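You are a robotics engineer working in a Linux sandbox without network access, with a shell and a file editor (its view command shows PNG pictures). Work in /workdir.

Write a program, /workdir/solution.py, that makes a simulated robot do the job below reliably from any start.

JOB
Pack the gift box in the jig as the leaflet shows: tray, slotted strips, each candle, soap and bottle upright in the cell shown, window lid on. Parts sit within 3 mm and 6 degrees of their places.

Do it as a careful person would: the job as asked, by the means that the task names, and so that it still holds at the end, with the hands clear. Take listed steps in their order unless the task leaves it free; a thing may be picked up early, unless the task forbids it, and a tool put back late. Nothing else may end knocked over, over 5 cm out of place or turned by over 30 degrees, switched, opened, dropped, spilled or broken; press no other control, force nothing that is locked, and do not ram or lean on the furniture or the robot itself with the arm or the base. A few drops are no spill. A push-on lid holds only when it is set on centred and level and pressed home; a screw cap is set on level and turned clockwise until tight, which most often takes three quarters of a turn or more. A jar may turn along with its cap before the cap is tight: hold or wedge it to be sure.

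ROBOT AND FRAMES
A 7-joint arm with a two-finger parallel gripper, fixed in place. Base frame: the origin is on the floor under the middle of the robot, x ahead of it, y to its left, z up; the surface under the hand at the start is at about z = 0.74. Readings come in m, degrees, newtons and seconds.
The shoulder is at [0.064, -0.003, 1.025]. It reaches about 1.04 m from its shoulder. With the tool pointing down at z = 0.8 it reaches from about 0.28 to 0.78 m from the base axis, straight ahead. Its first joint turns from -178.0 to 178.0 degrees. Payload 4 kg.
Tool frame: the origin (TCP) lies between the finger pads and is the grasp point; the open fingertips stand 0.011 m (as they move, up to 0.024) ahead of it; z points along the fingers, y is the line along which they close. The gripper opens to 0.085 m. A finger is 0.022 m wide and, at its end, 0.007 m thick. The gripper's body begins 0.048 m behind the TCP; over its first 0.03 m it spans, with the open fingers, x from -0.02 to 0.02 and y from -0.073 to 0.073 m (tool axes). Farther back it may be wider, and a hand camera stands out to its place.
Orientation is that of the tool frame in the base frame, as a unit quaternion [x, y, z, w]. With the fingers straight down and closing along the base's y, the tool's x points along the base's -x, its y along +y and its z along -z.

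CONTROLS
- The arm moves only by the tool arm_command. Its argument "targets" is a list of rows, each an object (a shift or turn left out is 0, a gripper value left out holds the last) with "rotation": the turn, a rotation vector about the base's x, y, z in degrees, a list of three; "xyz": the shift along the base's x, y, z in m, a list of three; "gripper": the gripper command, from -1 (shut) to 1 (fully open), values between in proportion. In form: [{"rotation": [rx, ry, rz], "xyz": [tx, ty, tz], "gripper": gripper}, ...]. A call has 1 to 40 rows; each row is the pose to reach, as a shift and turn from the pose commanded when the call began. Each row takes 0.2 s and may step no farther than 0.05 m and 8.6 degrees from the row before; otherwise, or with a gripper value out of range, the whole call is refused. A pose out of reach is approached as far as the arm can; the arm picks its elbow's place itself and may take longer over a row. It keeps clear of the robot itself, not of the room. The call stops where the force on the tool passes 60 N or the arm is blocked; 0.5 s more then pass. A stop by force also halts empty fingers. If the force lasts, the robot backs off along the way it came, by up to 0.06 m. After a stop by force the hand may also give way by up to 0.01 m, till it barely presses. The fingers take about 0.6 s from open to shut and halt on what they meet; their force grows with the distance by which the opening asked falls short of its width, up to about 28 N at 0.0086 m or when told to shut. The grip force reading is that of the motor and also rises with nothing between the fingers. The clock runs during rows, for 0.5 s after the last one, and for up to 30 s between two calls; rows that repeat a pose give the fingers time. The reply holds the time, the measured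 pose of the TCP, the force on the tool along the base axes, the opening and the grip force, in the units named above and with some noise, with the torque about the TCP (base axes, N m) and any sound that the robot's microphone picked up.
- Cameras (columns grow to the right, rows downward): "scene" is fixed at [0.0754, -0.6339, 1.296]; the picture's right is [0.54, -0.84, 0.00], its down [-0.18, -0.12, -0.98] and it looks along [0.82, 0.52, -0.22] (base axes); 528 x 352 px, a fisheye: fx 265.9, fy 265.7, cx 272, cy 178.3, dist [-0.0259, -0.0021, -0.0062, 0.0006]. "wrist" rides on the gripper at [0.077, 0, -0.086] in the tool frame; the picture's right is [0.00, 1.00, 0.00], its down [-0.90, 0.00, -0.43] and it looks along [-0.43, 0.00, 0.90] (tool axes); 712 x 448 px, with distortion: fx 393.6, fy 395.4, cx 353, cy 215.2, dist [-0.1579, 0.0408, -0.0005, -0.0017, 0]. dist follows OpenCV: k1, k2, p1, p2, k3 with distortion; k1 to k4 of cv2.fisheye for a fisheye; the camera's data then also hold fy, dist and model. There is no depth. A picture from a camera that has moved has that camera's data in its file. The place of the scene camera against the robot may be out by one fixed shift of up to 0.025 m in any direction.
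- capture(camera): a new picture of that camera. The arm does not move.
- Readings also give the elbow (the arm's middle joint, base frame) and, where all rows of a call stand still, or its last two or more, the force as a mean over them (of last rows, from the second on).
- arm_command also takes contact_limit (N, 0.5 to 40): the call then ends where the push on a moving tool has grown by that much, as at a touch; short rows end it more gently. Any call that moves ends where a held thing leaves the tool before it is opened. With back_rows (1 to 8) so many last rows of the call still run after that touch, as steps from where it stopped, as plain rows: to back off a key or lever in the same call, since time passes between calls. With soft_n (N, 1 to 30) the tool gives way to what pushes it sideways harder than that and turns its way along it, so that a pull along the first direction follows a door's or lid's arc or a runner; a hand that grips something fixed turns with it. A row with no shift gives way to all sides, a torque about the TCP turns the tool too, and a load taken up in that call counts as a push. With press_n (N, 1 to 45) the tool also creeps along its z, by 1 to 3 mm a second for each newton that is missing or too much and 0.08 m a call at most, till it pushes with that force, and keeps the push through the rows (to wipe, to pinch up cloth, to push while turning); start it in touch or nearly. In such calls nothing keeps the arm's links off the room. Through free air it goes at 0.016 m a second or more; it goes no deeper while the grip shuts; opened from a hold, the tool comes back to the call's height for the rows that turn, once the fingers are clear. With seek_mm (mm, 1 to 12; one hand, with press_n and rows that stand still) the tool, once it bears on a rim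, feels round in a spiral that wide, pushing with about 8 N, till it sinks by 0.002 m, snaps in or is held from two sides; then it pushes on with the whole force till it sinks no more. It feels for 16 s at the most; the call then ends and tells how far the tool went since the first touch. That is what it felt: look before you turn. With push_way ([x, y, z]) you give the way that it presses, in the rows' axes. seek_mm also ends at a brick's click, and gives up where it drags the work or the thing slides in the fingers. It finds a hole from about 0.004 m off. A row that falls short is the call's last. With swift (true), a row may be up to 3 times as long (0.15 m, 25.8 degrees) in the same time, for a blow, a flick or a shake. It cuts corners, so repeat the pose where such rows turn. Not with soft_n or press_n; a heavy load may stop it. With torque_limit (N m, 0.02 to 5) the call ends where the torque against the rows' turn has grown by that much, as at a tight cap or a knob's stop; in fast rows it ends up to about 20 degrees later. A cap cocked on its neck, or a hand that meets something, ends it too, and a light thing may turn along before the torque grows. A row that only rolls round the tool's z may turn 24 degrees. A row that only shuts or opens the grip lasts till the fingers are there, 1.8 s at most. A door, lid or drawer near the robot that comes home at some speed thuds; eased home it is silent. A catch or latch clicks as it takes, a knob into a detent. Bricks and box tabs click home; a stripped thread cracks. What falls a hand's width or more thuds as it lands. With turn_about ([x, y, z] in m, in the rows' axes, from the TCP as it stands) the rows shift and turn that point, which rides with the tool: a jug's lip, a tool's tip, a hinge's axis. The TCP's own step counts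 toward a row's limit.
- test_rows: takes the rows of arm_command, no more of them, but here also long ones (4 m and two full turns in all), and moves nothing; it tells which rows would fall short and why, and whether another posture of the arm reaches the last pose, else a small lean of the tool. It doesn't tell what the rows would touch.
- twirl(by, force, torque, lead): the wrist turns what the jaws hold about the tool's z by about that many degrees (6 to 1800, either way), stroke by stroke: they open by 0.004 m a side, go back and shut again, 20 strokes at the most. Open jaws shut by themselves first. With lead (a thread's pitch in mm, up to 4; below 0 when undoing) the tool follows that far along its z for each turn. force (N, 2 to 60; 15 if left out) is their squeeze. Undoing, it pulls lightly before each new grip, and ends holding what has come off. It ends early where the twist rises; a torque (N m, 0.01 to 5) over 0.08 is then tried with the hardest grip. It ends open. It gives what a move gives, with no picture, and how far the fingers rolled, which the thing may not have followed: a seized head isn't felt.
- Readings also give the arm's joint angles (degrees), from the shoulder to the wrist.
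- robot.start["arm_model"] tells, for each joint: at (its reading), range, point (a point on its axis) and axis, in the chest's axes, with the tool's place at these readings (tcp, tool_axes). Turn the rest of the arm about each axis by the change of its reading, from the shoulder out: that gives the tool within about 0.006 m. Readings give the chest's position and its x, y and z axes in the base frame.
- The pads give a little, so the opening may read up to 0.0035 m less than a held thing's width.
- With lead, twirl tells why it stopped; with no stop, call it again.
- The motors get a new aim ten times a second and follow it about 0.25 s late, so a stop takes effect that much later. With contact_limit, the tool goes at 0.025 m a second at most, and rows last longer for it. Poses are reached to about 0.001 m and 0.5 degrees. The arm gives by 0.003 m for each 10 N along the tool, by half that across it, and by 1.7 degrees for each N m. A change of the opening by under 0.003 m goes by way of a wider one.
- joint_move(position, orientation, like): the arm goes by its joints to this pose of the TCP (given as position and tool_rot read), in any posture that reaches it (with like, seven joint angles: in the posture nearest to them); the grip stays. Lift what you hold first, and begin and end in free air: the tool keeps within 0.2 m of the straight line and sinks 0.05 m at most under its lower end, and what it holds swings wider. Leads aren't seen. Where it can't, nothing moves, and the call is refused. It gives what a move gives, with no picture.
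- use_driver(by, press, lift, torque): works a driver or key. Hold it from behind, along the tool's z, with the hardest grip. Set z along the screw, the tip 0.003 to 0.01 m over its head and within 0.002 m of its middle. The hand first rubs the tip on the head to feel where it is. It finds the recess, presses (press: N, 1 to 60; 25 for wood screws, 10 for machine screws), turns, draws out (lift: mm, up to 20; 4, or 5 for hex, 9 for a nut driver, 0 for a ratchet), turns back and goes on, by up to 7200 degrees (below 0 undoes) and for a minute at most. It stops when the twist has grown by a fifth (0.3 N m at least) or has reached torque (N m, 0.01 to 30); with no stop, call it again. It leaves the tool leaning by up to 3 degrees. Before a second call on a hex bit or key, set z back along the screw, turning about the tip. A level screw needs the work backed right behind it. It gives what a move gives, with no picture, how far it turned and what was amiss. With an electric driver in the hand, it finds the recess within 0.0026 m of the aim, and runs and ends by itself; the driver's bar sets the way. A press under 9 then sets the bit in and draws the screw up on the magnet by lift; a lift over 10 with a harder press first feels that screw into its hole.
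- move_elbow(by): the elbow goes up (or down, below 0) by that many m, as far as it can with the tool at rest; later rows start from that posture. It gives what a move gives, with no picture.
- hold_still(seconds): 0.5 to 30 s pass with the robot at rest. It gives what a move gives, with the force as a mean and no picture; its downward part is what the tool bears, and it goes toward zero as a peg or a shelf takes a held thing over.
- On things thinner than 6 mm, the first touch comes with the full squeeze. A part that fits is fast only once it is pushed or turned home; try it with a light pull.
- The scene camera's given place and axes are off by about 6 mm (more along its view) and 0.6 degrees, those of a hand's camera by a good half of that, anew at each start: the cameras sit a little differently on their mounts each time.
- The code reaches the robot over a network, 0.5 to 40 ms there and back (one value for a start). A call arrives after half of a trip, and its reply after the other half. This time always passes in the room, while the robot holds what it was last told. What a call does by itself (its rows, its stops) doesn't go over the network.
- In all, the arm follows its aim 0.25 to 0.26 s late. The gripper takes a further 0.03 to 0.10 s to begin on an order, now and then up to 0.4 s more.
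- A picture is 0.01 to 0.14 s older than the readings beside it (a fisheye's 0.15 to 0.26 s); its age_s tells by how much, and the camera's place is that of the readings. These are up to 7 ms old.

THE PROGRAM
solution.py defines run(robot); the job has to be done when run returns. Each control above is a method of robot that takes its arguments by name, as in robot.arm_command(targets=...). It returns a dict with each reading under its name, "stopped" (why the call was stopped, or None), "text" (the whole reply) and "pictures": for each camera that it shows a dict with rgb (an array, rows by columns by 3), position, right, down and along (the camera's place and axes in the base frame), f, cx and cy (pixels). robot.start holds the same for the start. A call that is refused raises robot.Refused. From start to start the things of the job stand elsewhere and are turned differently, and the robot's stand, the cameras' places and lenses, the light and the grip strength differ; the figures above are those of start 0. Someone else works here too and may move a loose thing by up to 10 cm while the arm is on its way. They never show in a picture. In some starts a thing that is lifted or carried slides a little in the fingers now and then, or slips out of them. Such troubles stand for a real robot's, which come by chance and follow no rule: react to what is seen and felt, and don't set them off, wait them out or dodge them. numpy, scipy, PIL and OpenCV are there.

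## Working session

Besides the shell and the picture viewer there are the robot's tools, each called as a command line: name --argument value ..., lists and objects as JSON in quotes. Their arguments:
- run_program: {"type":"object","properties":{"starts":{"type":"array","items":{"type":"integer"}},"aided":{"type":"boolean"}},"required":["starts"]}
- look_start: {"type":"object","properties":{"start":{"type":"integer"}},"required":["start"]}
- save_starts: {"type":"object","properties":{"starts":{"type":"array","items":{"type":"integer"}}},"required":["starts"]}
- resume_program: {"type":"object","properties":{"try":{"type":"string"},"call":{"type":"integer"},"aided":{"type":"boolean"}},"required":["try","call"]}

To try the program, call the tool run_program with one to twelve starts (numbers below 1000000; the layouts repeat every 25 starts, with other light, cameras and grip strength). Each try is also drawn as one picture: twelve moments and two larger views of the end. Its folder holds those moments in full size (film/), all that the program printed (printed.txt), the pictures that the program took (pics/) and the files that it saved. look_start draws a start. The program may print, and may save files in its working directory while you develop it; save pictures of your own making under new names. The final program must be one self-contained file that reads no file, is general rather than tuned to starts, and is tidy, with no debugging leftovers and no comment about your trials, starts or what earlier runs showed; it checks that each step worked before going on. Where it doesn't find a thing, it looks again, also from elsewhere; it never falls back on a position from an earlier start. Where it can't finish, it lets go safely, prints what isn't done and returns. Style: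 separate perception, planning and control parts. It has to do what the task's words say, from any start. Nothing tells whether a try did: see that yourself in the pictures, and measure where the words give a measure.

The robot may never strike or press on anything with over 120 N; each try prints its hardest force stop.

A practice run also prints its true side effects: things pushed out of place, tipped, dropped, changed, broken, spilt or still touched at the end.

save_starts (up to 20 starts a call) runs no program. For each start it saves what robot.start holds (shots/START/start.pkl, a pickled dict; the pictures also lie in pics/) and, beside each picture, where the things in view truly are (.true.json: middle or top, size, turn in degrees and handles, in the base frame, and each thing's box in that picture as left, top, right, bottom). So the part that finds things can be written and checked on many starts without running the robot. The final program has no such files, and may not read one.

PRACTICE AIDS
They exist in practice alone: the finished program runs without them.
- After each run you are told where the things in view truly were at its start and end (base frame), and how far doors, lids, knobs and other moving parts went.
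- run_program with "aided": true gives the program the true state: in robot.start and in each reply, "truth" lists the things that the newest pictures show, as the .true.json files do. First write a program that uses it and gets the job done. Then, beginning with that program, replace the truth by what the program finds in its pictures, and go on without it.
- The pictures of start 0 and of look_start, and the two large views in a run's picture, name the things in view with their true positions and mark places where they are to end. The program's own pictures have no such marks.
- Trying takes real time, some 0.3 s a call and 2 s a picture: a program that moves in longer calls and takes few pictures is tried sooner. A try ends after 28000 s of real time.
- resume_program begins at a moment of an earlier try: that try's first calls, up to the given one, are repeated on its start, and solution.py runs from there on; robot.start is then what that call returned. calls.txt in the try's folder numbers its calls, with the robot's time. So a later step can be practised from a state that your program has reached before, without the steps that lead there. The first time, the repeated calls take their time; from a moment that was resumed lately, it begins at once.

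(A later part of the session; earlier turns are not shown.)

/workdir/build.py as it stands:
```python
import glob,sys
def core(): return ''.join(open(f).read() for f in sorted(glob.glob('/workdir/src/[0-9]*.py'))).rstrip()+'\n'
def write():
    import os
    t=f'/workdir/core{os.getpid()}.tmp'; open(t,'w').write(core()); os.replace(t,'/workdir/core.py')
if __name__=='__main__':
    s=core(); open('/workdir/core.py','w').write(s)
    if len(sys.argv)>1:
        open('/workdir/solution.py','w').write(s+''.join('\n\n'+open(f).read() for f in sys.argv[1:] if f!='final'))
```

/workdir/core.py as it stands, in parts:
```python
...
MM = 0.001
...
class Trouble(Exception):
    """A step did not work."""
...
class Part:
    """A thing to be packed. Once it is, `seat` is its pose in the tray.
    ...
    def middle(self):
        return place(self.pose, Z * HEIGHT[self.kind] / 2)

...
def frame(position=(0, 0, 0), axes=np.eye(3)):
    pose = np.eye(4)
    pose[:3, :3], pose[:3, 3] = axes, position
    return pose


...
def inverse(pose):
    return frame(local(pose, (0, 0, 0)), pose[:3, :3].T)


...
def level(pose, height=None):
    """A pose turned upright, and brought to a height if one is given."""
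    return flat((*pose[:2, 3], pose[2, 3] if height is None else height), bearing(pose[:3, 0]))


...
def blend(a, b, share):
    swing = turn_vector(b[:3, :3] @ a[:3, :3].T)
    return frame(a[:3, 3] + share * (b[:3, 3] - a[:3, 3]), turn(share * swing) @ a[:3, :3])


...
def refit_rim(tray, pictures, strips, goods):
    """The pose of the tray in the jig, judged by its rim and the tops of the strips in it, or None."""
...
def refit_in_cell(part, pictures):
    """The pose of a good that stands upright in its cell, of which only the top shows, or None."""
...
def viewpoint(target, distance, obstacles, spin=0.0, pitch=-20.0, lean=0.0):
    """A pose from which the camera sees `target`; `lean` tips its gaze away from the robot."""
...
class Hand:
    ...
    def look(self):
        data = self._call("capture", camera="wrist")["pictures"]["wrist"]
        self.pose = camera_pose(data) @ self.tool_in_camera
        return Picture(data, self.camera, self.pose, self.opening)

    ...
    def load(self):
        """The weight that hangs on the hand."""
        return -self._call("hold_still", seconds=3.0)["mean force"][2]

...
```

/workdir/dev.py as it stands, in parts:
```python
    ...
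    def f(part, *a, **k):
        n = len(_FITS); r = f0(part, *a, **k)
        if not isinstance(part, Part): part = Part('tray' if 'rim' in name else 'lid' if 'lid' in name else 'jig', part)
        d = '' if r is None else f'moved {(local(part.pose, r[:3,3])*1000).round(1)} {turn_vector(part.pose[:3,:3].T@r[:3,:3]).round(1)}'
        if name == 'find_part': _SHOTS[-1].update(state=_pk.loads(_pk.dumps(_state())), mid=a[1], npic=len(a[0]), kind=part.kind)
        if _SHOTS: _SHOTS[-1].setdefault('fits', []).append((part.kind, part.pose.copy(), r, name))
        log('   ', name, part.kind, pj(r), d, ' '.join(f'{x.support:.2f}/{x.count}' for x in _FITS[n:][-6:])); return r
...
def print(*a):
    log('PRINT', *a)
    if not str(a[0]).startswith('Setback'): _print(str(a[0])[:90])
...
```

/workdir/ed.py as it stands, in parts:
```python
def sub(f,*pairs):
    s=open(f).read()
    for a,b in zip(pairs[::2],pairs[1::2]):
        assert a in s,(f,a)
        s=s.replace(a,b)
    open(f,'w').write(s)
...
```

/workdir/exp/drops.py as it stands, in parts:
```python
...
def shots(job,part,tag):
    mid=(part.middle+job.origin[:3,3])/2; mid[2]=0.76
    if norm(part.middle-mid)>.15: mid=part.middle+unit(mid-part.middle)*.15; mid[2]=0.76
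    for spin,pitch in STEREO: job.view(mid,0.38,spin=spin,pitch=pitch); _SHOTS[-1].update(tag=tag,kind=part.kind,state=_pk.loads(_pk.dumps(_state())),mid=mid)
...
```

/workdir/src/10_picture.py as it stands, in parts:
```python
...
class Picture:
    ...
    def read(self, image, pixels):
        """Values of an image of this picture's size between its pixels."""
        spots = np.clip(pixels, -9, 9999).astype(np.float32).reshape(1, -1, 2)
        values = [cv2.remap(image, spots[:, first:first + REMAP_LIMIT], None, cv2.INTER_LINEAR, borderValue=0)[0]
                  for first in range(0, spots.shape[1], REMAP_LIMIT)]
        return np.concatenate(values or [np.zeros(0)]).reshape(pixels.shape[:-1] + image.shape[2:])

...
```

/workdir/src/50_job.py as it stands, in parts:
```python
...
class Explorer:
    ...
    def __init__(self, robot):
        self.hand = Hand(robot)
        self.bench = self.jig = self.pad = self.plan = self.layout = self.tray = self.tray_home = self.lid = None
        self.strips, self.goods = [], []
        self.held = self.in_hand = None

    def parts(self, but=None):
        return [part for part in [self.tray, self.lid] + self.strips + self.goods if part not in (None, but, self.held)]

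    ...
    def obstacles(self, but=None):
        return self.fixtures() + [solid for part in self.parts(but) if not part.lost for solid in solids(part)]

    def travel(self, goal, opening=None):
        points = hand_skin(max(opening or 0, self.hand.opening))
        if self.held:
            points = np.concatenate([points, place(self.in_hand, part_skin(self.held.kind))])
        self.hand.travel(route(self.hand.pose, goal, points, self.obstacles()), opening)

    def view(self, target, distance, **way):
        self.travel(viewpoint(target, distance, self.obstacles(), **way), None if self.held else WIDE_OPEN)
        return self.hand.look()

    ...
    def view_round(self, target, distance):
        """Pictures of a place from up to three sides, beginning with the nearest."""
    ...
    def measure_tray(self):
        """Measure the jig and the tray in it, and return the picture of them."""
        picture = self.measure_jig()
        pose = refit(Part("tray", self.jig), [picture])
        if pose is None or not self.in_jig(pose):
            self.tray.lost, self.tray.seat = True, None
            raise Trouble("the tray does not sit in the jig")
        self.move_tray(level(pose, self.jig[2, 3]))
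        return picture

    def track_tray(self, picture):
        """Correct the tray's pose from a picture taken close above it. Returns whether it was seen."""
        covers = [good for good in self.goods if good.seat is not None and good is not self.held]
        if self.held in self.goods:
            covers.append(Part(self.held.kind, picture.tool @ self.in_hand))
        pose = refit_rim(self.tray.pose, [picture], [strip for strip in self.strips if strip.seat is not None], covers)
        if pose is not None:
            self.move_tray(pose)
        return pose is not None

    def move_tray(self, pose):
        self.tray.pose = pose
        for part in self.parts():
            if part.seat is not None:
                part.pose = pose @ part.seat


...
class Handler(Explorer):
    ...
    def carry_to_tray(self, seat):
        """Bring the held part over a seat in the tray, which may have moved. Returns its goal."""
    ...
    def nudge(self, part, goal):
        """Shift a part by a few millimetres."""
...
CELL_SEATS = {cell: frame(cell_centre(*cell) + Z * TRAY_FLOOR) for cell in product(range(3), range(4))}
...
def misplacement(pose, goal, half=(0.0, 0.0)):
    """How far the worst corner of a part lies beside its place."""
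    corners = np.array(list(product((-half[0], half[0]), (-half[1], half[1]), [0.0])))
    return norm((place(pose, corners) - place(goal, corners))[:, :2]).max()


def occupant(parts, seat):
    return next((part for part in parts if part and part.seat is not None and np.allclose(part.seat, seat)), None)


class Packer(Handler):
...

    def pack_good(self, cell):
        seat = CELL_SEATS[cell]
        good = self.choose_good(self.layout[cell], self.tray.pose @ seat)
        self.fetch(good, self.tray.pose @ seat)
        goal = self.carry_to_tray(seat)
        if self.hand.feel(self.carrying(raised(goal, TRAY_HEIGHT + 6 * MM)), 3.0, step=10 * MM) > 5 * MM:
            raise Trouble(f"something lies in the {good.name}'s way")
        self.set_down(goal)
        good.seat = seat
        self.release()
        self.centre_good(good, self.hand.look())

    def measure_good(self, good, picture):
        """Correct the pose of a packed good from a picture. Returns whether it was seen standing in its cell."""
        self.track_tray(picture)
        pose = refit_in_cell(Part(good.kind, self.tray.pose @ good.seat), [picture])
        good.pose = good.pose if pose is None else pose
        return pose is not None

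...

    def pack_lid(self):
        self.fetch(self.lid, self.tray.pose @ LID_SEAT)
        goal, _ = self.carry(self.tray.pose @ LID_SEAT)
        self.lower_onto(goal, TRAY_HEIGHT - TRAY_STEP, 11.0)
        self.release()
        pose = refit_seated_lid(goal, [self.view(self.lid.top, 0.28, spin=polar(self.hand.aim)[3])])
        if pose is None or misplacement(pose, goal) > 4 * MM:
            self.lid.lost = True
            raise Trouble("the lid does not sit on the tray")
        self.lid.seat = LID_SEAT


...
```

View /workdir/v/o.png

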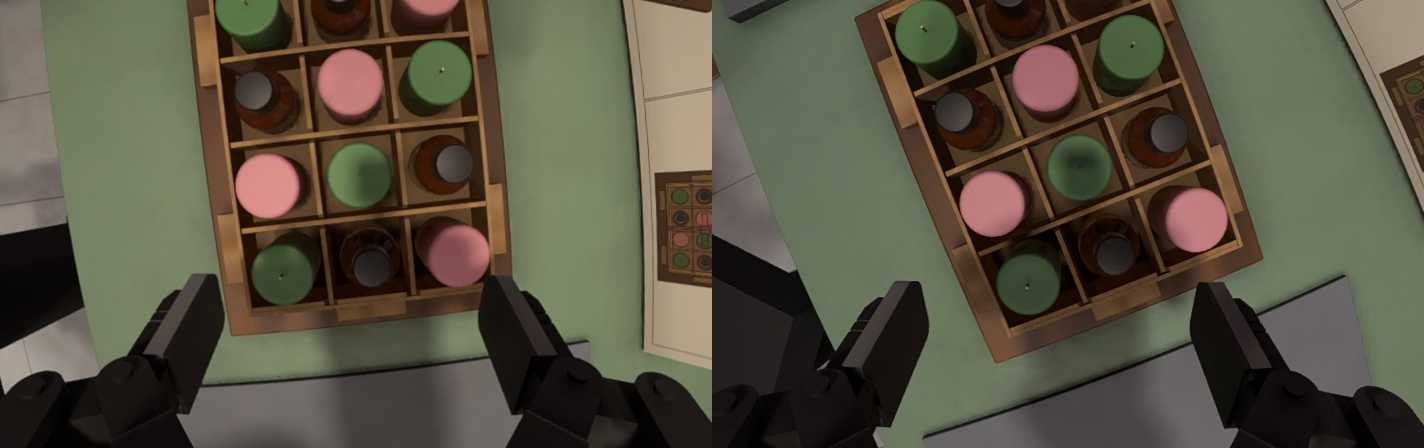

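```bash
cd /workdir && cat src/30_planning.py
```

```text
# ======================================================================================
# Planning: what the arm reaches, and the room that the hand and the things take up
# ======================================================================================

SHOULDER = np.array([0.06, 0.0, 1.025])
UPPER_ARM, FOREARM, WRIST_TO_TCP = 0.4208, 0.3143, 0.3095
LENS, SIGHT = np.array([0.0768, 0.0, -0.0857]), unit(np.array([-0.25, 0.0, 0.99]))
WIDE_OPEN, FINGER_HALF = 0.085, 11 * MM
HOVER, CRUISE_HEIGHT = 0.075, TABLE_HEIGHT + 0.085

# A box, or the cylinder within it, given by two corners in the frame `pose`.
Solid = namedtuple("Solid", "pose corners round", defaults=[False])


def hand_axes(heading, pitch=0.0):
    """Fingers down and camera toward `heading`; a pitch below 0 leans the fingertips that way too."""
    return turn(Z * heading) @ turn(Y * pitch) @ turn(X * 180)


def raised(pose, height):
    return shifted(pose, Z * height)


def posture(tool):
    """The joint angles for a pose of the tool with the elbow up, and the distance from shoulder to wrist."""
    wrist = place(tool, -WRIST_TO_TCP * Z) - SHOULDER
    span = norm(wrist)
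    elbow = np.arccos(np.clip((span ** 2 - UPPER_ARM ** 2 - FOREARM ** 2) / (2 * UPPER_ARM * FOREARM), -1, 1))
    lift = angle_between(wrist, Z) - bearing((UPPER_ARM + FOREARM * np.cos(elbow), FOREARM * np.sin(elbow)))
    hand = (turn(Z * bearing(wrist)) @ turn(Y * (lift + np.degrees(elbow)))).T @ tool[:3, :3]
    wrist_joints = -bearing(hand[:, 2]), angle_between(hand[:, 2], Z), bearing(hand[2])
    return np.array([bearing(wrist), lift, 0.0, np.degrees(elbow), *wrist_joints]), span


def reachable(tool, strict=True):
    """Plans are strict, so that there is room left for corrections."""
    joints, span = posture(tool)
    spare = 1.0 if strict else 0.0
    return (0.27 + 0.02 * spare < span < 0.728 - 0.012 * spare and abs(joints[4]) < 110 - 20 * spare
            and 12 + 8 * spare < joints[5] < 114 - 5 * spare and abs(joints[6]) < 170 - 12 * spare)


def walls(inner, outer, height):
    ends = [np.array([(inner[0], -outer[1], 0), (outer[0], outer[1], height)]),
            np.array([(-outer[0], inner[1], 0), (outer[0], outer[1], height)])]
    return ends + [corners * (-1, -1, 1) for corners in ends]


BODY = {
    "tray": walls(RIM_INNER, TRAY_HALF, TRAY_HEIGHT) + [box(TRAY_HALF, 0, TRAY_FLOOR)],
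    "lid": [box(LID_HALF, 0, LID_HEIGHT), box(BOW_HALF, LID_HEIGHT, LID_HEIGHT + BOW_HEIGHT)],
    "bottle": [box([GOOD_RADIUS] * 2, 0, CAP_FOOT - 4 * MM), box([CAP_RADIUS] * 2, 0, HEIGHT["bottle"])],
    **{kind: [box([GOOD_RADIUS] * 2, 0, HEIGHT[kind])] for kind in ("candle", "soap")},
    **{kind: [box((length / 2, STRIP_THICKNESS / 2), 0, STRIP_HEIGHT)] for kind, length in STRIP_LENGTH.items()},
}


def solids(part):
    return [Solid(part.pose, corners, part.kind in GOOD_HEIGHT) for corners in BODY[part.kind]]


def furniture(bench, jig, pad, plan):
    """The bench with the wall at its left end, the jig, the pad and the leaflet, as far as they are known."""
    shapes = [(frame(), box((2, 2), 0, TABLE_HEIGHT)), (bench, np.array([(-1.5, -1, -1), (-0.58, 1, 1)])),
              (jig, box(JIG_HALF, -JIG_THICKNESS, 0)), (pad, np.column_stack([PAD_CORNERS, (-PAD_THICKNESS, 0)])),
              (plan, np.array([(*-PLAN_CENTRE, -0.1), (*(LEAFLET_SIZE - PLAN_CENTRE), 0.005)]))]
    shapes += [(jig, np.array([middle - run * BLOCK_HALF_LENGTH, middle + run * BLOCK_HALF_LENGTH - out * BLOCK_WIDTH + Z * BLOCK_HEIGHT]))
               for middle, out, run in BLOCKS]
    return [Solid(pose, corners) for pose, corners in shapes if pose is not None]


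def room_above(jig):
    return Solid(jig, box(JIG_HALF + 0.01, -JIG_THICKNESS, 0.2))


def distances(solid, points):
    half = np.abs(solid.corners[1] - solid.corners[0]) / 2
    own = np.abs(local(solid.pose, points) - solid.corners.mean(axis=0))
    over = np.stack([norm(own[..., :2]), own[..., 2]], axis=-1) - half[1:] if solid.round else own - half
    return norm(np.maximum(over, 0)) + np.minimum(over.max(axis=-1), 0)


def skin(corners, spacing):
    """Points all over the faces of a box."""
    ticks = [np.linspace(a, b, int(abs(b - a) / spacing) + 2) for a, b in corners.T]
    points = np.array(list(product(*ticks)))
    return points[np.any((points == corners[0]) | (points == corners[1]), axis=1)]


@lru_cache
def part_skin(kind):
    points = np.concatenate([skin(corners, 0.015) for corners in BODY[kind]])
    if kind in GOOD_HEIGHT:
        points[:, :2] *= GOOD_RADIUS / np.maximum(norm(points[:, :2]), GOOD_RADIUS)[:, None]
    return points


@lru_cache
def hand_skin(opening):
    sections = [piece[:4] + share * (piece[4:] - piece[:4]) for piece in finger_pieces(opening) for share in np.linspace(0, 1, 6)]
    finger = np.unique(np.concatenate([skin(section[[0, 3]], 0.012) for section in sections]), axis=0)
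    body = [skin(np.array(corners), 0.025) for corners in (
        [(-0.020, -0.045, -0.078), (0.020, 0.045, -0.048)],
        [(-0.072, -0.045, -0.125), (0.107, 0.045, -0.072)],
        [(-0.048, -0.048, -0.350), (0.082, 0.048, -0.125)])]
    return np.concatenate([finger, finger * (1, -1, 1)] + body)


@lru_cache
def closing_skin(width, opening):
    """The shut hand, and the room that its pads sweep as it shuts."""
    pads = [(x, side * between / 2, fingertip(between) - back) for between in np.arange(width, opening, 3 * MM)
            for x, side, back in product((-FINGER_HALF, 0, FINGER_HALF), (-1, 1), (0.006, 0.016, 0.026))]
    return np.concatenate([hand_skin(width), pads])


def clearance(points, obstacles, enough):
    """The least distance from points to obstacles, or `enough` if it is more."""
    low, high = points.min(axis=0), points.max(axis=0)
    least = enough
    for solid in obstacles:
        if distances(solid, (low + high) / 2) < norm(high - low) / 2 + least:
            least = min(least, distances(solid, points).min())
    return least


# ======================================================================================
# Planning: paths and viewpoints
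# ======================================================================================

ROW_SHIFT, ROW_TURN = 0.045, 7.8


def eased(rows):
    """Shares of the way for a move that takes so many rows at full speed, with a soft start and end."""
    count = int(rows) + 1
    while True:
        speeds = np.minimum(1, np.minimum(np.arange(count) + 1, count - np.arange(count)) / 2.5)
        if speeds.sum() >= rows:
            return np.cumsum(speeds) / speeds.sum()
        count += 1


def straight(start, goal):
    shift, swing = apart(start, goal)
    return [blend(start, goal, share) for share in eased(max(shift / ROW_SHIFT, swing / ROW_TURN))]


def polar(tool):
    """Bearing and distance from the arm's first axis, height, heading against the bearing, pitch and roll."""
    offset = tool[:3, 3] - SHOULDER
    heading, pitch, roll = Rotation.from_matrix(tool[:3, :3] @ turn(X * 180)).as_euler("ZYX", degrees=True)
    return np.array([bearing(offset), norm(offset[:2]), tool[2, 3], wrap(heading - bearing(offset)), pitch, roll])


def from_polar(values):
    azimuth, radius, height, spin, pitch, roll = values
    position = SHOULDER * (1, 1, 0) + turn(Z * azimuth) @ (radius, 0, height)
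    return frame(position, hand_axes(azimuth + spin, pitch) @ turn(X * roll))


def arc(start, goal):
    """A path round the arm's first axis, on which the wrist never winds past its stop."""
    first, change = polar(start), polar(goal) - polar(start)
    probes = [from_polar(first + share * change) for share in np.linspace(0, 1, 9)]
    rows = 8 * np.max([np.divide(apart(a, b), (ROW_SHIFT, ROW_TURN)) for a, b in zip(probes, probes[1:])])
    return [from_polar(first + share * change) for share in eased(rows)]


def route(start, goal, points, obstacles):
    """A path up, over and down for a hand whose surface, with its load, is `points`."""
    def aloft(tool, height):
        return raised(tool, max(0.0, height - place(tool, points)[:, 2].min()))

    def drawn_in(tool, radius, slant):
        values = polar(tool)
        return from_polar([values[0], min(values[1], radius), *values[2:4], *values[4:] * slant])

    ways = product((9, 0.62, 0.55, 0.48), (0, 0.02, 0.05, 0.12, -0.025, -0.05), (1, 0))
    for radius, extra, slant in sorted(ways, key=lambda way: max(way[1], -10 * way[1]) - min(way[0], 0.7) - 0.3 * way[2]):
        first, last = aloft(start, CRUISE_HEIGHT + extra), aloft(goal, CRUISE_HEIGHT + extra)
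        stops = [first, drawn_in(first, radius, slant), drawn_in(last, radius, slant), last]
        over = [pose for a, b in zip(stops, stops[1:]) if not np.allclose(a, b, atol=1e-4) for pose in arc(a, b)]
        room = min(0.008, *(0.8 * clearance(place(end, points), obstacles, 1.0) for end in (first, last)))
        if room > 0.003 and all(reachable(pose, strict=False) for pose in over + ([first] if first[2, 3] > start[2, 3] else [])) and \
                all(clearance(place(pose, points), obstacles, room) >= room for pose in over):
            up, down = (straight(a, b) if abs(a[2, 3] - b[2, 3]) > 0.1 * MM else [] for a, b in ((start, first), (last, goal)))
            return up + over + down
    raise OutOfReach("there is no free path")


def viewpoint(target, distance, obstacles, spin=0.0, pitch=-20.0, lean=0.0):
    """A pose from which the camera sees `target`; `lean` tips its gaze away from the robot."""
    azimuth, points = bearing(target - SHOULDER), hand_skin(WIDE_OPEN)
    for share, extra in product((1, 0.6, 0), sorted(range(-40, 41, 5), key=abs)):
        axes = turn(Z * azimuth) @ turn(Y * -(lean + extra)) @ hand_axes(share * spin, pitch)
        tool = frame(target - axes @ (LENS + SIGHT * distance), axes)
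        if reachable(tool) and clearance(place(tool, points), obstacles, 0.02) >= 0.02:
            return tool
    raise OutOfReach("there is no place to look from")


# ======================================================================================
# Planning: grasps
# ======================================================================================

# The tool's pose in the part's frame, the width between the pads when they hold it, the openings
# for taking it and for letting it go, and how much this grip is disliked. The fingers go
# `deeper` if there is room, and as they close they may `lift` the part into another pose.
Grip = namedtuple("Grip", "tool width approach release cost deeper lift", defaults=[0.0, np.eye(4)])
# A grip with its cost where it is used, the likeness of the part that it refers to, and where it is to go.
Choice = namedtuple("Choice", "cost grip pose goal", defaults=[np.inf, None, None, None])
DIP_ANGLE = {"long": 6.0, "short": 10.0}
OVERHANG = 68 * MM  # of a wall or strip beyond the fingers, so that its end is in the picture
RUN_IN, LEDGE_OVERHANG = 28 * MM, 14 * MM


def pinch(point, heading, pitch, depth, width):
    """The tool aimed at a point on top of a part, with the lowest corner of its fingers `depth` below it."""
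    axes, angle = hand_axes(heading, pitch), np.radians(pitch)
    ahead = (depth - FINGER_HALF * abs(np.sin(angle))) / np.cos(angle)
    return frame(point + axes[:, 2] * (ahead - fingertip(width)), axes)


def backed(tool, distance):
    """The tool drawn back from a grip, as steeply as the plane of its pads allows."""
    return shifted(tool, distance * unit(Z - tool[:3, 1] * tool[2, 1]))


def hovering(tool):
    return raised(backed(tool, RUN_IN), HOVER - RUN_IN)


def grips(kind):
    """The grips with which a part can be put into its place."""
    top = Z * HEIGHT[kind]
    if kind == "tray":
        middle, width = (RIM_OUTER + RIM_INNER) / 2, RIM_OUTER - RIM_INNER
        spots = [((RIM_OUTER[0] - OVERHANG, side * middle[1], 0), 0, width[1], 0.0) for side in (-1, 1)]
        spots += [((side * middle[0], RIM_OUTER[1] - OVERHANG, 0), 90, width[0], 1.5) for side in (-1, 1)]
        spots += [((CELL / 2, side * middle[1], 0), 0, width[1], 2.5) for side in (-1, 1)]
        return [Grip(pinch(top + spot, heading, pitch, 18 * MM, w), w, 0.022, 0.016, cost + abs(pitch) / 15)
                for spot, heading, w, cost in spots for pitch in range(-30, 31, 10)]
    if kind in STRIP_LENGTH:
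        spot = top + X * (STRIP_LENGTH[kind] / 2 - OVERHANG)
        return ([Grip(pinch(spot, 0, pitch, depth * MM, STRIP_THICKNESS), STRIP_THICKNESS, opening * MM, 0.014, cost + abs(pitch) / 10)
                 for depth, opening, cost in ((21, 18, 0), (17, 14, 1), (14, 13, 2.5)) for pitch in range(-30, 21, 5)]
                + [edge_grip(spot[0], pitch, sense * lift) for pitch, sense, lift in product((0, -10, -20, 10), (-1, 1), (18, 25, 35))])
    if kind == "lid":
        return [bow_grip(0, pitch, 0.045) for pitch in range(-30, 31, 10)]
    width = 2 * (CAP_RADIUS if kind == "bottle" else GOOD_RADIUS)
    depth = min(15 * MM, HEIGHT[kind] + TRAY_FLOOR - TRAY_HEIGHT - 2 * MM)
    return [Grip(pinch(top, 0, pitch, depth, width), width, width + 0.018, width + 0.008, abs(pitch + 3) / 15)
            for pitch in (0, -10, 10, -20, 20, -30, 30, -45, 45)]


def bow_grip(skew, pitch, opening):
    width = 2 * BOW_HALF[1]
    tool = pinch(Z * (LID_HEIGHT + BOW_HEIGHT), skew, pitch, BOW_HEIGHT - 2 * MM, width)
    return Grip(tool, width, opening, opening, abs(skew) / 10 + abs(pitch) / 15)


def edge_grip(x, pitch, lift):
    """A pinch of a strip's top edge, which the lower finger may first raise by an angle like the page of a book."""
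    angle = np.radians(lift)
    opening = max(0.016, 0.012 + 2 * STRIP_HEIGHT * abs(np.sin(angle)))
    return Grip(pinch(np.array([x, 0, STRIP_HEIGHT]), 0, pitch, 12 * MM, STRIP_THICKNESS), STRIP_THICKNESS, opening, 0.014,
                3 + abs(x) / 0.05 + abs(pitch) / 10 + (lift / 15) ** 2,
                lift=frame(axes=turn(X * lift)) @ frame(Z * STRIP_HEIGHT * (np.cos(angle) - 1)))


def width_grip(x, heading, pitch, margin):
    """A grip across a strip that lies flat."""
    face = frame((x, STRIP_THICKNESS / 2, STRIP_HEIGHT / 2), np.column_stack([X, -Z, Y]))
    return Grip(face @ pinch(0 * Z, heading, pitch, 1.0 * MM, STRIP_HEIGHT), STRIP_HEIGHT, STRIP_HEIGHT + margin, STRIP_HEIGHT + 0.01,
                abs(x) / 0.05 + abs(pitch) / 5 + 0.012 / margin, deeper=7 * MM)


def side_grip(kind, height, slant, margin):
    """A grip across a good at some height, with the fingers slanted against its axis; 0 is from its top."""
    width = 2 * (CAP_RADIUS if kind == "bottle" and height > CAP_FOOT else GOOD_RADIUS)
    tool = frame(Z * height, turn(Y * slant)) @ pinch(0 * Z, 0, 0, 9 * MM, width)
    return Grip(tool, width, width + margin, width + 0.012, abs(height - 0.026) / 0.02 + 0.018 / margin)


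def makeshift_grips(kind):
    """Further grips, which are only good for moving a part to where it can be taken properly."""
    if kind == "lid":
        return [bow_grip(skew, pitch, 0.045 + abs(skew) * 0.8 * MM) for skew in range(-50, 51, 10) for pitch in range(-55, 1, 5)]
    if kind in STRIP_LENGTH:
        spots = (0, -CELL, CELL)
        return ([edge_grip(*way) for way in product(spots, (0, -20, 20), (0, -18, 18, -25, 25, -35, 35))]
                + [width_grip(*way) for way in product(spots, (0, 180), (0, -15, 15), (0.014, 0.007))])
    if kind in GOOD_HEIGHT:
        heights = (0.012, 0.024, 0.052) if kind == "bottle" else (0.012, 0.026, 0.042)
        return [side_grip(kind, *way) for way in product(heights, (-150, -125, -95, -70, -50, -25, 25, 50, 70, 95, 125, 150), (0.018, 0.008))]
    return []


def ledge(yaw, reach, height):
    """The pose of a strip that lies flat on an edge of a box, with its top edge jutting out."""
    return flat(Z * height, yaw) @ frame((reach + LEDGE_OVERHANG - STRIP_HEIGHT, 0, STRIP_THICKNESS / 2), np.column_stack([Y, Z, X]))


def resting_places(kind, pad, tray, lid):
    """Poses in which a part may be put down for a while: on the pad, and for a flat strip on the tray or the lid."""
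    if kind in STRIP_LENGTH:
        return ([pad @ frame(Y * (index * STRIP_PITCH + side * 9 * MM)) for index in range(-2, 3) for side in (-1, 1)]
                + [tray @ ledge(yaw, RIM_OUTER[0], TRAY_HEIGHT) for yaw in (0, 180)]
                + [lid @ ledge(90 * side, LID_HALF[side % 2], LID_HEIGHT) for side in range(4)])
    if kind == "lid":
        return [pad @ flat(Y * y, yaw) for y in (-0.02, 0.03, 0.08) for yaw in range(0, 180, 15)]
    spots = [(0.09, -1.5 * STRIP_PITCH, 0), (0.02, -0.5 * STRIP_PITCH, 0)]
    lying = frame((-HEIGHT[kind] / 2, 0, GOOD_RADIUS), turn(Y * 90))
    return [pad @ frame(spot) for spot in spots] + [pad @ flat(spots[1], yaw) @ lying for yaw in range(0, 360, 60)]


def lies_flat(part):
    return part.kind in STRIP_LENGTH and abs(part.pose[2, 1]) > 0.9


def likenesses(part):
    """The poses in which a part looks the same as it does now."""
    return [part.pose @ flat((0, 0, 0), yaw) for yaw in range(0, 360, 15 if part.kind in GOOD_HEIGHT else 180)]


def nearest_likeness(part, pose):
    return min(likenesses(part), key=lambda likeness: apart(likeness, pose)[1])


def easiest(part, tool_in_part, width, opening, obstacles, near, strict=True, dip=0.0):
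    """Of a part's likenesses, the one for which the hand is best placed: (cost, pose), or (inf, None).

    Nothing else may get between the fingers, and the arm must be able to tip the part's front end down by `dip`.
    """
    points, options = hand_skin(opening), []
    for pose in likenesses(part):
        tool = pose @ tool_in_part
        if tool[2, 2] > -0.25:
            continue
        tipped = raised(swung(tool, tool[:3, 3], pose[:3, 1] * dip), 0.055)
        if all(reachable(stage, strict) for stage in (tool, hovering(tool), tipped)):
            spin, slant = polar(tool)[3], 180 - tilt(tool)
            options.append((abs(spin - polar(near)[3]) / 200 * min(1 + (slant / 35) ** 4, 5) + (spin / 150) ** 4 + (slant / 50) ** 4, pose))
    best = np.inf, None
    for cost, pose in sorted(options, key=lambda option: option[0]):
        if cost < best[0]:
            tool = pose @ tool_in_part
            room = min(clearance(place(backed(tool, share * RUN_IN), points), obstacles, 6 * MM) for share in (0, 0.5, 1))
            cost += (6 - room / MM) ** 2 / 8
            if room > 0.3 * MM and cost < best[0] and clearance(place(tool, closing_skin(width, opening)), obstacles, MM) > -0.7 * MM:
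                best = cost, pose
    return best


def takings(part, choices, obstacles, near):
    """Those of some grips that suit a part where it is, the best first."""
    options = [(easiest(part, grip.lift @ grip.tool, grip.width, grip.approach, obstacles, near), grip) for grip in choices]
    return sorted((Choice(cost + grip.cost, grip, pose) for (cost, pose), grip in options if pose is not None), key=lambda choice: choice.cost)


def best_move(kind, options, goals, obstacles, dip=0.0):
    """The best of some takings for bringing a part to one of some goals, each given with its own cost."""
    best = Choice()
    for extra, goal in sorted(goals, key=lambda item: item[0]):
        for option in options:
            if extra + option.cost < best.cost:
                grip = option.grip
                leaving, _ = easiest(Part(kind, goal), grip.tool, grip.width, grip.release, obstacles, option.pose @ grip.tool, dip=dip)
                if extra + option.cost + leaving < best.cost:
                    best = Choice(extra + option.cost + leaving, grip, option.pose, goal)
    return best


def choose_grip(part, goal, obstacles, near):
    """The proper grip that best suits a part both where it is and at its goal."""
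    return best_move(part.kind, takings(part, grips(part.kind), obstacles, near), [(0, goal)], obstacles, DIP_ANGLE.get(part.kind, 0.0))


def choose_detour(part, goal, places, obstacles, near):
    """A move to one of some places from which a part can go on to its goal, at once or after one more move."""
    def move(start, stops):
        return best_move(part.kind, takings(start, grips(part.kind) + makeshift_grips(part.kind), obstacles, near), stops, obstacles)

    stops = [(choose_grip(Part(part.kind, pose), goal, obstacles, near).cost + tilt(pose) / 15, pose) for pose in places]
    choice = move(part, stops)
    if choice.grip is None:
        choice = move(part, [(move(Part(part.kind, pose), stops).cost, pose) for cost, pose in stops if cost == np.inf])
    return choice


def poke(point, headings, obstacles, near, stroke=0 * X):
    """The shut fingers with their tips at a point, with room to come down to it and to go on by a stroke, or None."""
    tools = [pinch(point, heading, pitch, 0.0, 0.0) for heading, pitch in product(headings, (0, -20, 20, -35))]
    for tool in sorted(tools, key=lambda tool: abs(polar(tool)[3] - polar(near)[3]) - 5 * tilt(tool)):
        stages = [raised(tool, HOVER), raised(tool, 0.02), tool, shifted(tool, stroke / 2), shifted(tool, stroke)]
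        if all(reachable(stage) and clearance(place(stage, hand_skin(0.0)), obstacles, MM) > 0.3 * MM for stage in stages):
            return tool
    return None


def choose_shove(part, obstacles, near, haven):
    """Where the shut fingers start, and the stroke with which they push a part to more room, rather toward a haven."""
    body = place(part.pose, part_skin(part.kind))
    low, high = body[:, 2].min(), body[:, 2].max()
    beside = [solid for solid in obstacles if place(solid.pose, solid.corners)[:, 2].max() > low + 3 * MM]
    options = []
    for heading, length in product(range(0, 360, 30), (0.035, 0.015)):
        way = turn(Z * heading) @ X
        crowding = np.clip(1 + depth_in(beside, body + way * length) / 0.025, 0, 2).mean()
        options.append((crowding + 4 * (norm(part.middle + way * length - haven) - norm(part.middle - haven)) - 8 * length, heading, length))
    for _, heading, length in sorted(options):
        if lies_flat(part):
            stroke = turn(Z * heading) @ X * length
            tool = poke(part.middle + Z * STRIP_THICKNESS, range(0, 360, 30), obstacles, near, stroke)
            if tool is not None and depth_in(beside, body + stroke).max() < max(depth_in(beside, body).max(), 0) + 0.5 * MM:
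                return tool, stroke
            continue
        for height, aside in product((low + 2 * MM, (low + high) / 2, max(high - 8 * MM, low + 2 * MM)), (0, -0.05, 0.05)):
            lane = flat((*part.middle[:2], height), heading) @ frame(Y * aside)
            ahead = [x for x, y, z in local(lane, body) if abs(y) < 9 * MM and z > -MM]
            if ahead:
                gap = 0.013 + (high - height) / 5
                stroke = lane[:3, 0] * (gap - 0.007 + length)
                tool = poke(place(lane, X * (min(ahead) - gap)), (heading - 90, heading + 90), obstacles, near, stroke)
                if tool is not None:
                    return tool, stroke
    raise Trouble(f"there is no way to grasp or to shift the {part.name}")


def free_places(kind, places, obstacles):
    return [pose for pose in places if clearance(place(raised(pose, 6 * MM), part_skin(kind)), obstacles, 1.0) > 4 * MM]
```

```bash
cd /workdir && cat > t34.py <<'EOF'
import pickle,glob,sys,numpy as np
from core import *
for d in sorted(glob.glob(f'runs/{sys.argv[1]}_start*')):
    try: S=pickle.load(open(d+'/shots.pkl','rb'))
    except Exception as e: continue
    o=[]
    for s in S:
        G=[f for f in s.get('fits',[]) if f[3]=='refit_in_cell']
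        if len(G)!=1: continue
        k,g,r,_=G[0]
        t=s['tag']; m='' if t=='pack_good' else 'N' if t.endswith('centre_good') else 'C' if t=='check_goods' else '?'
        o.append(m+k[0]+('--' if r is None else '(%.1f,%.1f)'%tuple(((r[:3,3]-g[:3,3])@s['tR'][:,:2])*1000)))
    print(d[-3:],' '.join(o))
EOF
python3 t34.py 047
```

```text
100 s(-0.0,1.3) c(0.4,-0.1) b(0.7,0.7) s(-0.7,1.3) b(-1.2,1.3) Nb(0.6,0.6) s(-1.7,0.8) Ns(0.1,0.8) c(-2.0,0.9) Nc(-0.0,0.3) b(0.4,1.2) c(-0.8,-0.1) b(-0.3,1.7) Nb(-0.5,1.8) Nb(0.1,-0.1) s(-0.8,0.7) c(-0.3,1.2) Cs(-0.2,1.3) Cb(1.0,-0.4) Cc(0.0,0.6) Cc(-0.5,-0.0)
101 s(-2.2,-0.1) Ns(0.5,-0.3) c(0.4,-0.3) b(0.6,-1.6) s(-0.0,-0.9) b(-1.0,-0.8) s(-1.2,0.1) c(1.8,-0.8) Nc(1.0,-1.0) b(-0.4,-0.7) c(-0.1,-1.5) b(2.1,-1.2) Nb(0.7,0.1) s(-0.3,-0.8) c(1.2,-1.9) Nc(-0.6,0.1) Cs(0.5,-0.4) Cc(0.3,-1.1)
102 s(-0.9,-0.5) c(0.6,0.8) b(0.1,-0.6) s(0.3,0.7) b(1.0,0.7) s(-1.2,0.4) c(1.5,-0.6) b(1.8,-1.2) Nb(-0.2,-0.3) c(0.4,-1.3) b(-0.2,-0.2) s(-0.9,-0.8) c(-0.4,-1.2) Cs(-0.9,-0.9) Cc(0.1,-1.5)
103 s(-0.1,-0.4) c(-0.3,-0.2) b(-0.5,-0.1) s(-0.5,-0.0) b(-0.2,-0.0) s(0.4,-0.2) c(3.9,-0.9) Nc(0.1,-0.1) b(-0.1,0.3) c(-0.3,0.1) b(0.3,-0.7) s(-1.4,-0.3) c(1.5,-0.4) Cs(0.0,-0.4) Cb(-0.1,0.1)
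104 s(-0.7,0.8) c(0.7,0.7) b(0.4,1.1) s(-0.7,-0.1) b(-0.7,1.0) s(-0.5,0.1) c(1.5,-0.2) b(1.1,0.6) c(0.3,0.9) b(0.6,0.9) s(-0.2,1.5) c(0.6,0.6) Cs(-0.4,-0.2)
106 s(-0.3,0.3) c(1.8,-0.1) Nc(-0.2,0.7) b(0.5,-0.0) s(-1.0,0.7) b(-0.1,-0.6) s(1.3,1.0) c(-0.6,-0.2) b(1.5,1.3) Nb(-1.2,-0.2) c(0.5,1.0) b(0.7,0.7) s(-1.0,0.7) c(-0.2,1.0) Cs(-0.2,1.1)
107 s(-1.4,-0.1) c(0.2,1.0) b(1.3,0.3) s(0.5,-0.1) b(-0.3,-0.1) s(0.8,0.3) c(1.4,-0.8) b(0.0,-0.8) c(0.5,0.0) b(-0.5,1.1) s(-0.1,0.8) c(0.4,-0.1) Cs(-1.2,-0.5)
108 s(0.2,0.1) c(-0.2,-0.1) b(1.0,-0.9) s(0.6,0.5) b(0.7,0.4) s(-0.6,0.4) c(-0.1,-0.8) b(2.5,1.9) Nb(0.0,0.6) c(0.3,1.1) b(1.1,0.5) s(-0.0,1.2) c(2.0,0.3) Nc(1.0,-0.4) Cs(-0.2,1.1)
```

```bash
cd /workdir && cat ed.py && cp -r src src_v5 && cat > e.py <<'EOF'
from ed import *
sub(J,'''        self.held = self.in_hand = None

    def parts''','''        self.held = self.in_hand = None
        self.jig_in_tray = frame()

    def parts''')
sub(J,'''        self.move_tray(level(pose, self.jig[2, 3]))
        return picture

    def track_tray(self, picture):
        """Correct the tray's pose from a picture taken close above it. Returns whether it was seen."""
''','''        self.move_tray(level(pose, self.jig[2, 3]))
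        self.jig_in_tray = inverse(self.tray.pose) @ self.jig

    def track_tray(self, *pictures):
        """Correct the tray's pose from pictures taken close above it. Returns whether it was seen."""
''')
sub(J,'''"""Measure the jig and the tray in it, and return the picture of them."""''','''"""Measure the jig and the tray in it."""''')
sub(J,'''Part(self.held.kind, picture.tool @ self.in_hand))
        pose = refit_rim(self.tray.pose, [picture],''','''Part(self.held.kind, self.hand.pose @ self.in_hand))
        pose = refit_rim(self.tray.pose, pictures,''')
sub(J,'''    def pack_good(self, cell):''','''    def midway(self, seat):
        """The tray has some play, so a good is stood midway between its places as reckoned from the tray and from the jig."""
        return blend(seat, self.jig_in_tray @ seat, 0.5)

    def astray(self, good):
        return max(misplacement(good.pose, self.tray.pose @ seat) for seat in (good.seat, self.jig_in_tray @ good.seat)) > 2.0 * MM

    def pack_good(self, cell):''')
sub(J,'''        goal = self.carry_to_tray(seat)
        if self.hand.feel''','''        goal = self.carry_to_tray(self.midway(seat))
        if self.hand.feel''')
s=open(J).read()
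a=s.index('    def measure_good('); b=s.index('    def pack_lid(')
s=s[:a]+'''    def measure_goods(self, goods, *pictures):
        """Correct the poses of packed goods from pictures. Returns those that were not seen standing in their cells."""
        self.track_tray(*pictures)
        poses = [refit_in_cell(Part(good.kind, self.tray.pose @ good.seat), pictures) for good in goods]
        for good, pose in zip(goods, poses):
            good.pose = good.pose if pose is None else pose
        return [good for good, pose in zip(goods, poses) if pose is None]

    def centre_good(self, good):
        """From above a packed good, measure it against its cell, and shift it until it stands in the middle."""
        for nudges_left in (2, 1, 0):
            if self.measure_goods([good], self.hand.look()) and self.measure_goods([good], self.view(good.top, 0.2, spin=60, pitch=0)):
                good.lost, good.seat = True, None
                raise Trouble(f"the {good.name} does not stand in its cell")
            if not (nudges_left and self.astray(good)):
                return
            self.nudge(good, self.tray.pose @ self.midway(good.seat))

    def check_goods(self):
        """Measure all goods at once from three sides, which is more exact, and shift those that need it."""
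        goods = [occupant(self.goods, seat) for seat in CELL_SEATS.values()]
        self.measure_tray()
        for nudges_left in (3, 2, 1, 0):
            unseen = self.measure_goods(goods, *self.view_round(self.tray.top, 0.27))
            strays = [good for good in goods if nudges_left and good not in unseen and self.astray(good)]
            for good in strays:
                self.nudge(good, self.tray.pose @ self.midway(good.seat))
            if not strays:
                break
        for good in unseen:
            self.travel(viewpoint(good.top, 0.18, self.obstacles(), pitch=0))
            self.centre_good(good)
        self.checked = True

'''+s[b:]
s=s.replace("self.centre_good(good, self.hand.look())","self.centre_good(good)")
open(J,'w').write(s)
EOF
python3 e.py && grep -n "measure_tray()" src/50_job.py && grep -n "def fit_edges" -A75 src/10_picture.py
```

```text
def sub(f,*pairs):
    s=open(f).read()
    for a,b in zip(pairs[::2],pairs[1::2]):
        assert a in s,(f,a)
        s=s.replace(a,b)
    open(f,'w').write(s)
def between(f,a,b,new):
    s=open(f).read(); i=s.index(a); j=len(s) if b is None else s.index(b,i+1); open(f,'w').write(s[:i]+new+s[j:])
H,P,T,G,K,L,C,J=['/workdir/src/'+n for n in ('00_head.py','10_picture.py','20_things.py','25_goods.py','27_parts.py','30_planning.py','40_control.py','50_job.py')]
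302:            self.measure_tray()
532:            self.measure_tray()
541:        self.measure_tray()
578:            self.measure_tray()
635:        self.measure_tray()
286:def fit_edges(guess, outline, pictures, reach, slack, calibrate=False):
287-    """Move a part from a guessed pose until its edges lie on those in the pictures.
288-
289-    `outline(eye)` gives the edges that an eye in the part's frame sees, `reach` is how far off
290-    they may be, and `slack` how far the part may shift along and turn about its own axes.
291-    With `calibrate`, the camera's seat on its mount is fitted along with the part.
292-    """
293-    camera = pictures[0].camera
294-    slack = np.concatenate([slack, MOUNT_SLACK if calibrate else []])
295-    state = np.concatenate([np.zeros(6), camera.mount if calibrate else []]) / slack
296-    reaches = [reach * 0.6 ** k for k in range(12) if reach * 0.6 ** k > 1.2 * MM] + [1.2 * MM, 1.0 * MM]
297-    support, count = 0.0, 0
298-    for reach in reaches:
299-        pose = nudged(guess, state * slack)
300-        matches = [(p, match_edges(p, pose, outline(local(pose, p.eye)), reach)) for p in pictures]
301-        matches = [(p, found) for p, found in matches if found]
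302-        if not matches:
303-            return Fit(pose, 0.0, 0)
304-
305-        def misses(values):
306-            values = values * slack
307-            moved, mount = nudged(guess, values), values[6:] if calibrate else None
308-            return np.concatenate([np.sum((p.project(place(moved, own), mount) - pixels) * normal, axis=1)[found]
309-                                   for p, (own, pixels, normal, found) in matches])
310-
311-        pixel = np.mean([norm(pose[:3, 3] - p.eye) / p.focal[0] for p, _ in matches])
312-        scale = max(0.4, 0.25 * reach / pixel)
313-        miss = misses(state)
314-        jacobian = np.column_stack([(misses(state + 1e-3 * step) - miss) / 1e-3 for step in np.eye(len(state))])
315-        change = np.zeros(len(state))
316-        for _ in range(6):
317-            weight = 1 / (1 + ((miss + jacobian @ change) / scale) ** 2) / (2.5 * scale) ** 2
318-            stiffness = jacobian.T @ (jacobian * weight[:, None]) + np.eye(len(state))
319-            change = -np.linalg.solve(stiffness, jacobian.T @ (weight * miss) + state)
320-        state = state + change
321-        if calibrate:
322-            camera.mount = (state * slack)[6:]
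323-        count = int(np.sum(np.abs(misses(state)) < max(1.0, 0.55 * MM / pixel)))
324-        support = count / sum(len(found[0]) for _, found in matches)
325-    return Fit(nudged(guess, state * slack), support, count)
326-
327-
328-def slack(x, y, z, roll, pitch, yaw):
329-    """How far a part may be off, given in millimetres and degrees."""
330-    return np.array([x * MM, y * MM, z * MM, roll, pitch, yaw])
331-
332-
333-# ======================================================================================
334-# Perception: searching the bench for a shape
335-# ======================================================================================
336-
337-def ground_grid(centre, half, height, step):
338-    x, y = np.meshgrid(np.arange(-half, half, step), np.arange(-half, half, step))
339-    return np.stack([x + centre[0], y + centre[1], np.full_like(x, height)], axis=-1)
340-
341-
342-def evidence(pictures, colour, points, strict=True):
343-    """From -1 to 1, whether points show a colour (in all pictures if `strict`); 0 if unseen."""
344-    stack = np.array([picture.sample(colour, points) for picture in pictures])
345-    seen = np.isfinite(stack)
346-    value = np.where(seen, stack, 1).min(axis=0) if strict else np.nansum(stack, axis=0) / np.maximum(seen.sum(axis=0), 1)
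347-    return np.where(seen.any(axis=0), 2 * value - 1, 0).astype(np.float32)
348-
349-
350-def search(layers, grid, radius, yaws, keep=1):
351-    """The best level poses of a pattern, each with its score of at most 1.
352-
353-    A layer is a map of evidence on `grid` with a function that tells where, in the part's
354-    frame, the evidence should be there (1) and where it should not (-1).
355-    """
356-    step = grid[0, 1, 0] - grid[0, 0, 0]
357-    ticks = np.arange(-int(radius / step), int(radius / step) + 1) * step
358-    window = np.stack(np.meshgrid(ticks, ticks, [0.0]), axis=-1)[:, :, 0]
359-    scores = []
360-    for yaw in yaws:
361-        own, total, parts = local(flat((0, 0, 0), yaw), window), 0, 0
```

```bash
cd /workdir && python3 build.py dev.py && timeout 550 python3 mock2.py 3 2>&1 | tail -5
```

```text
3 ok 251 415
```

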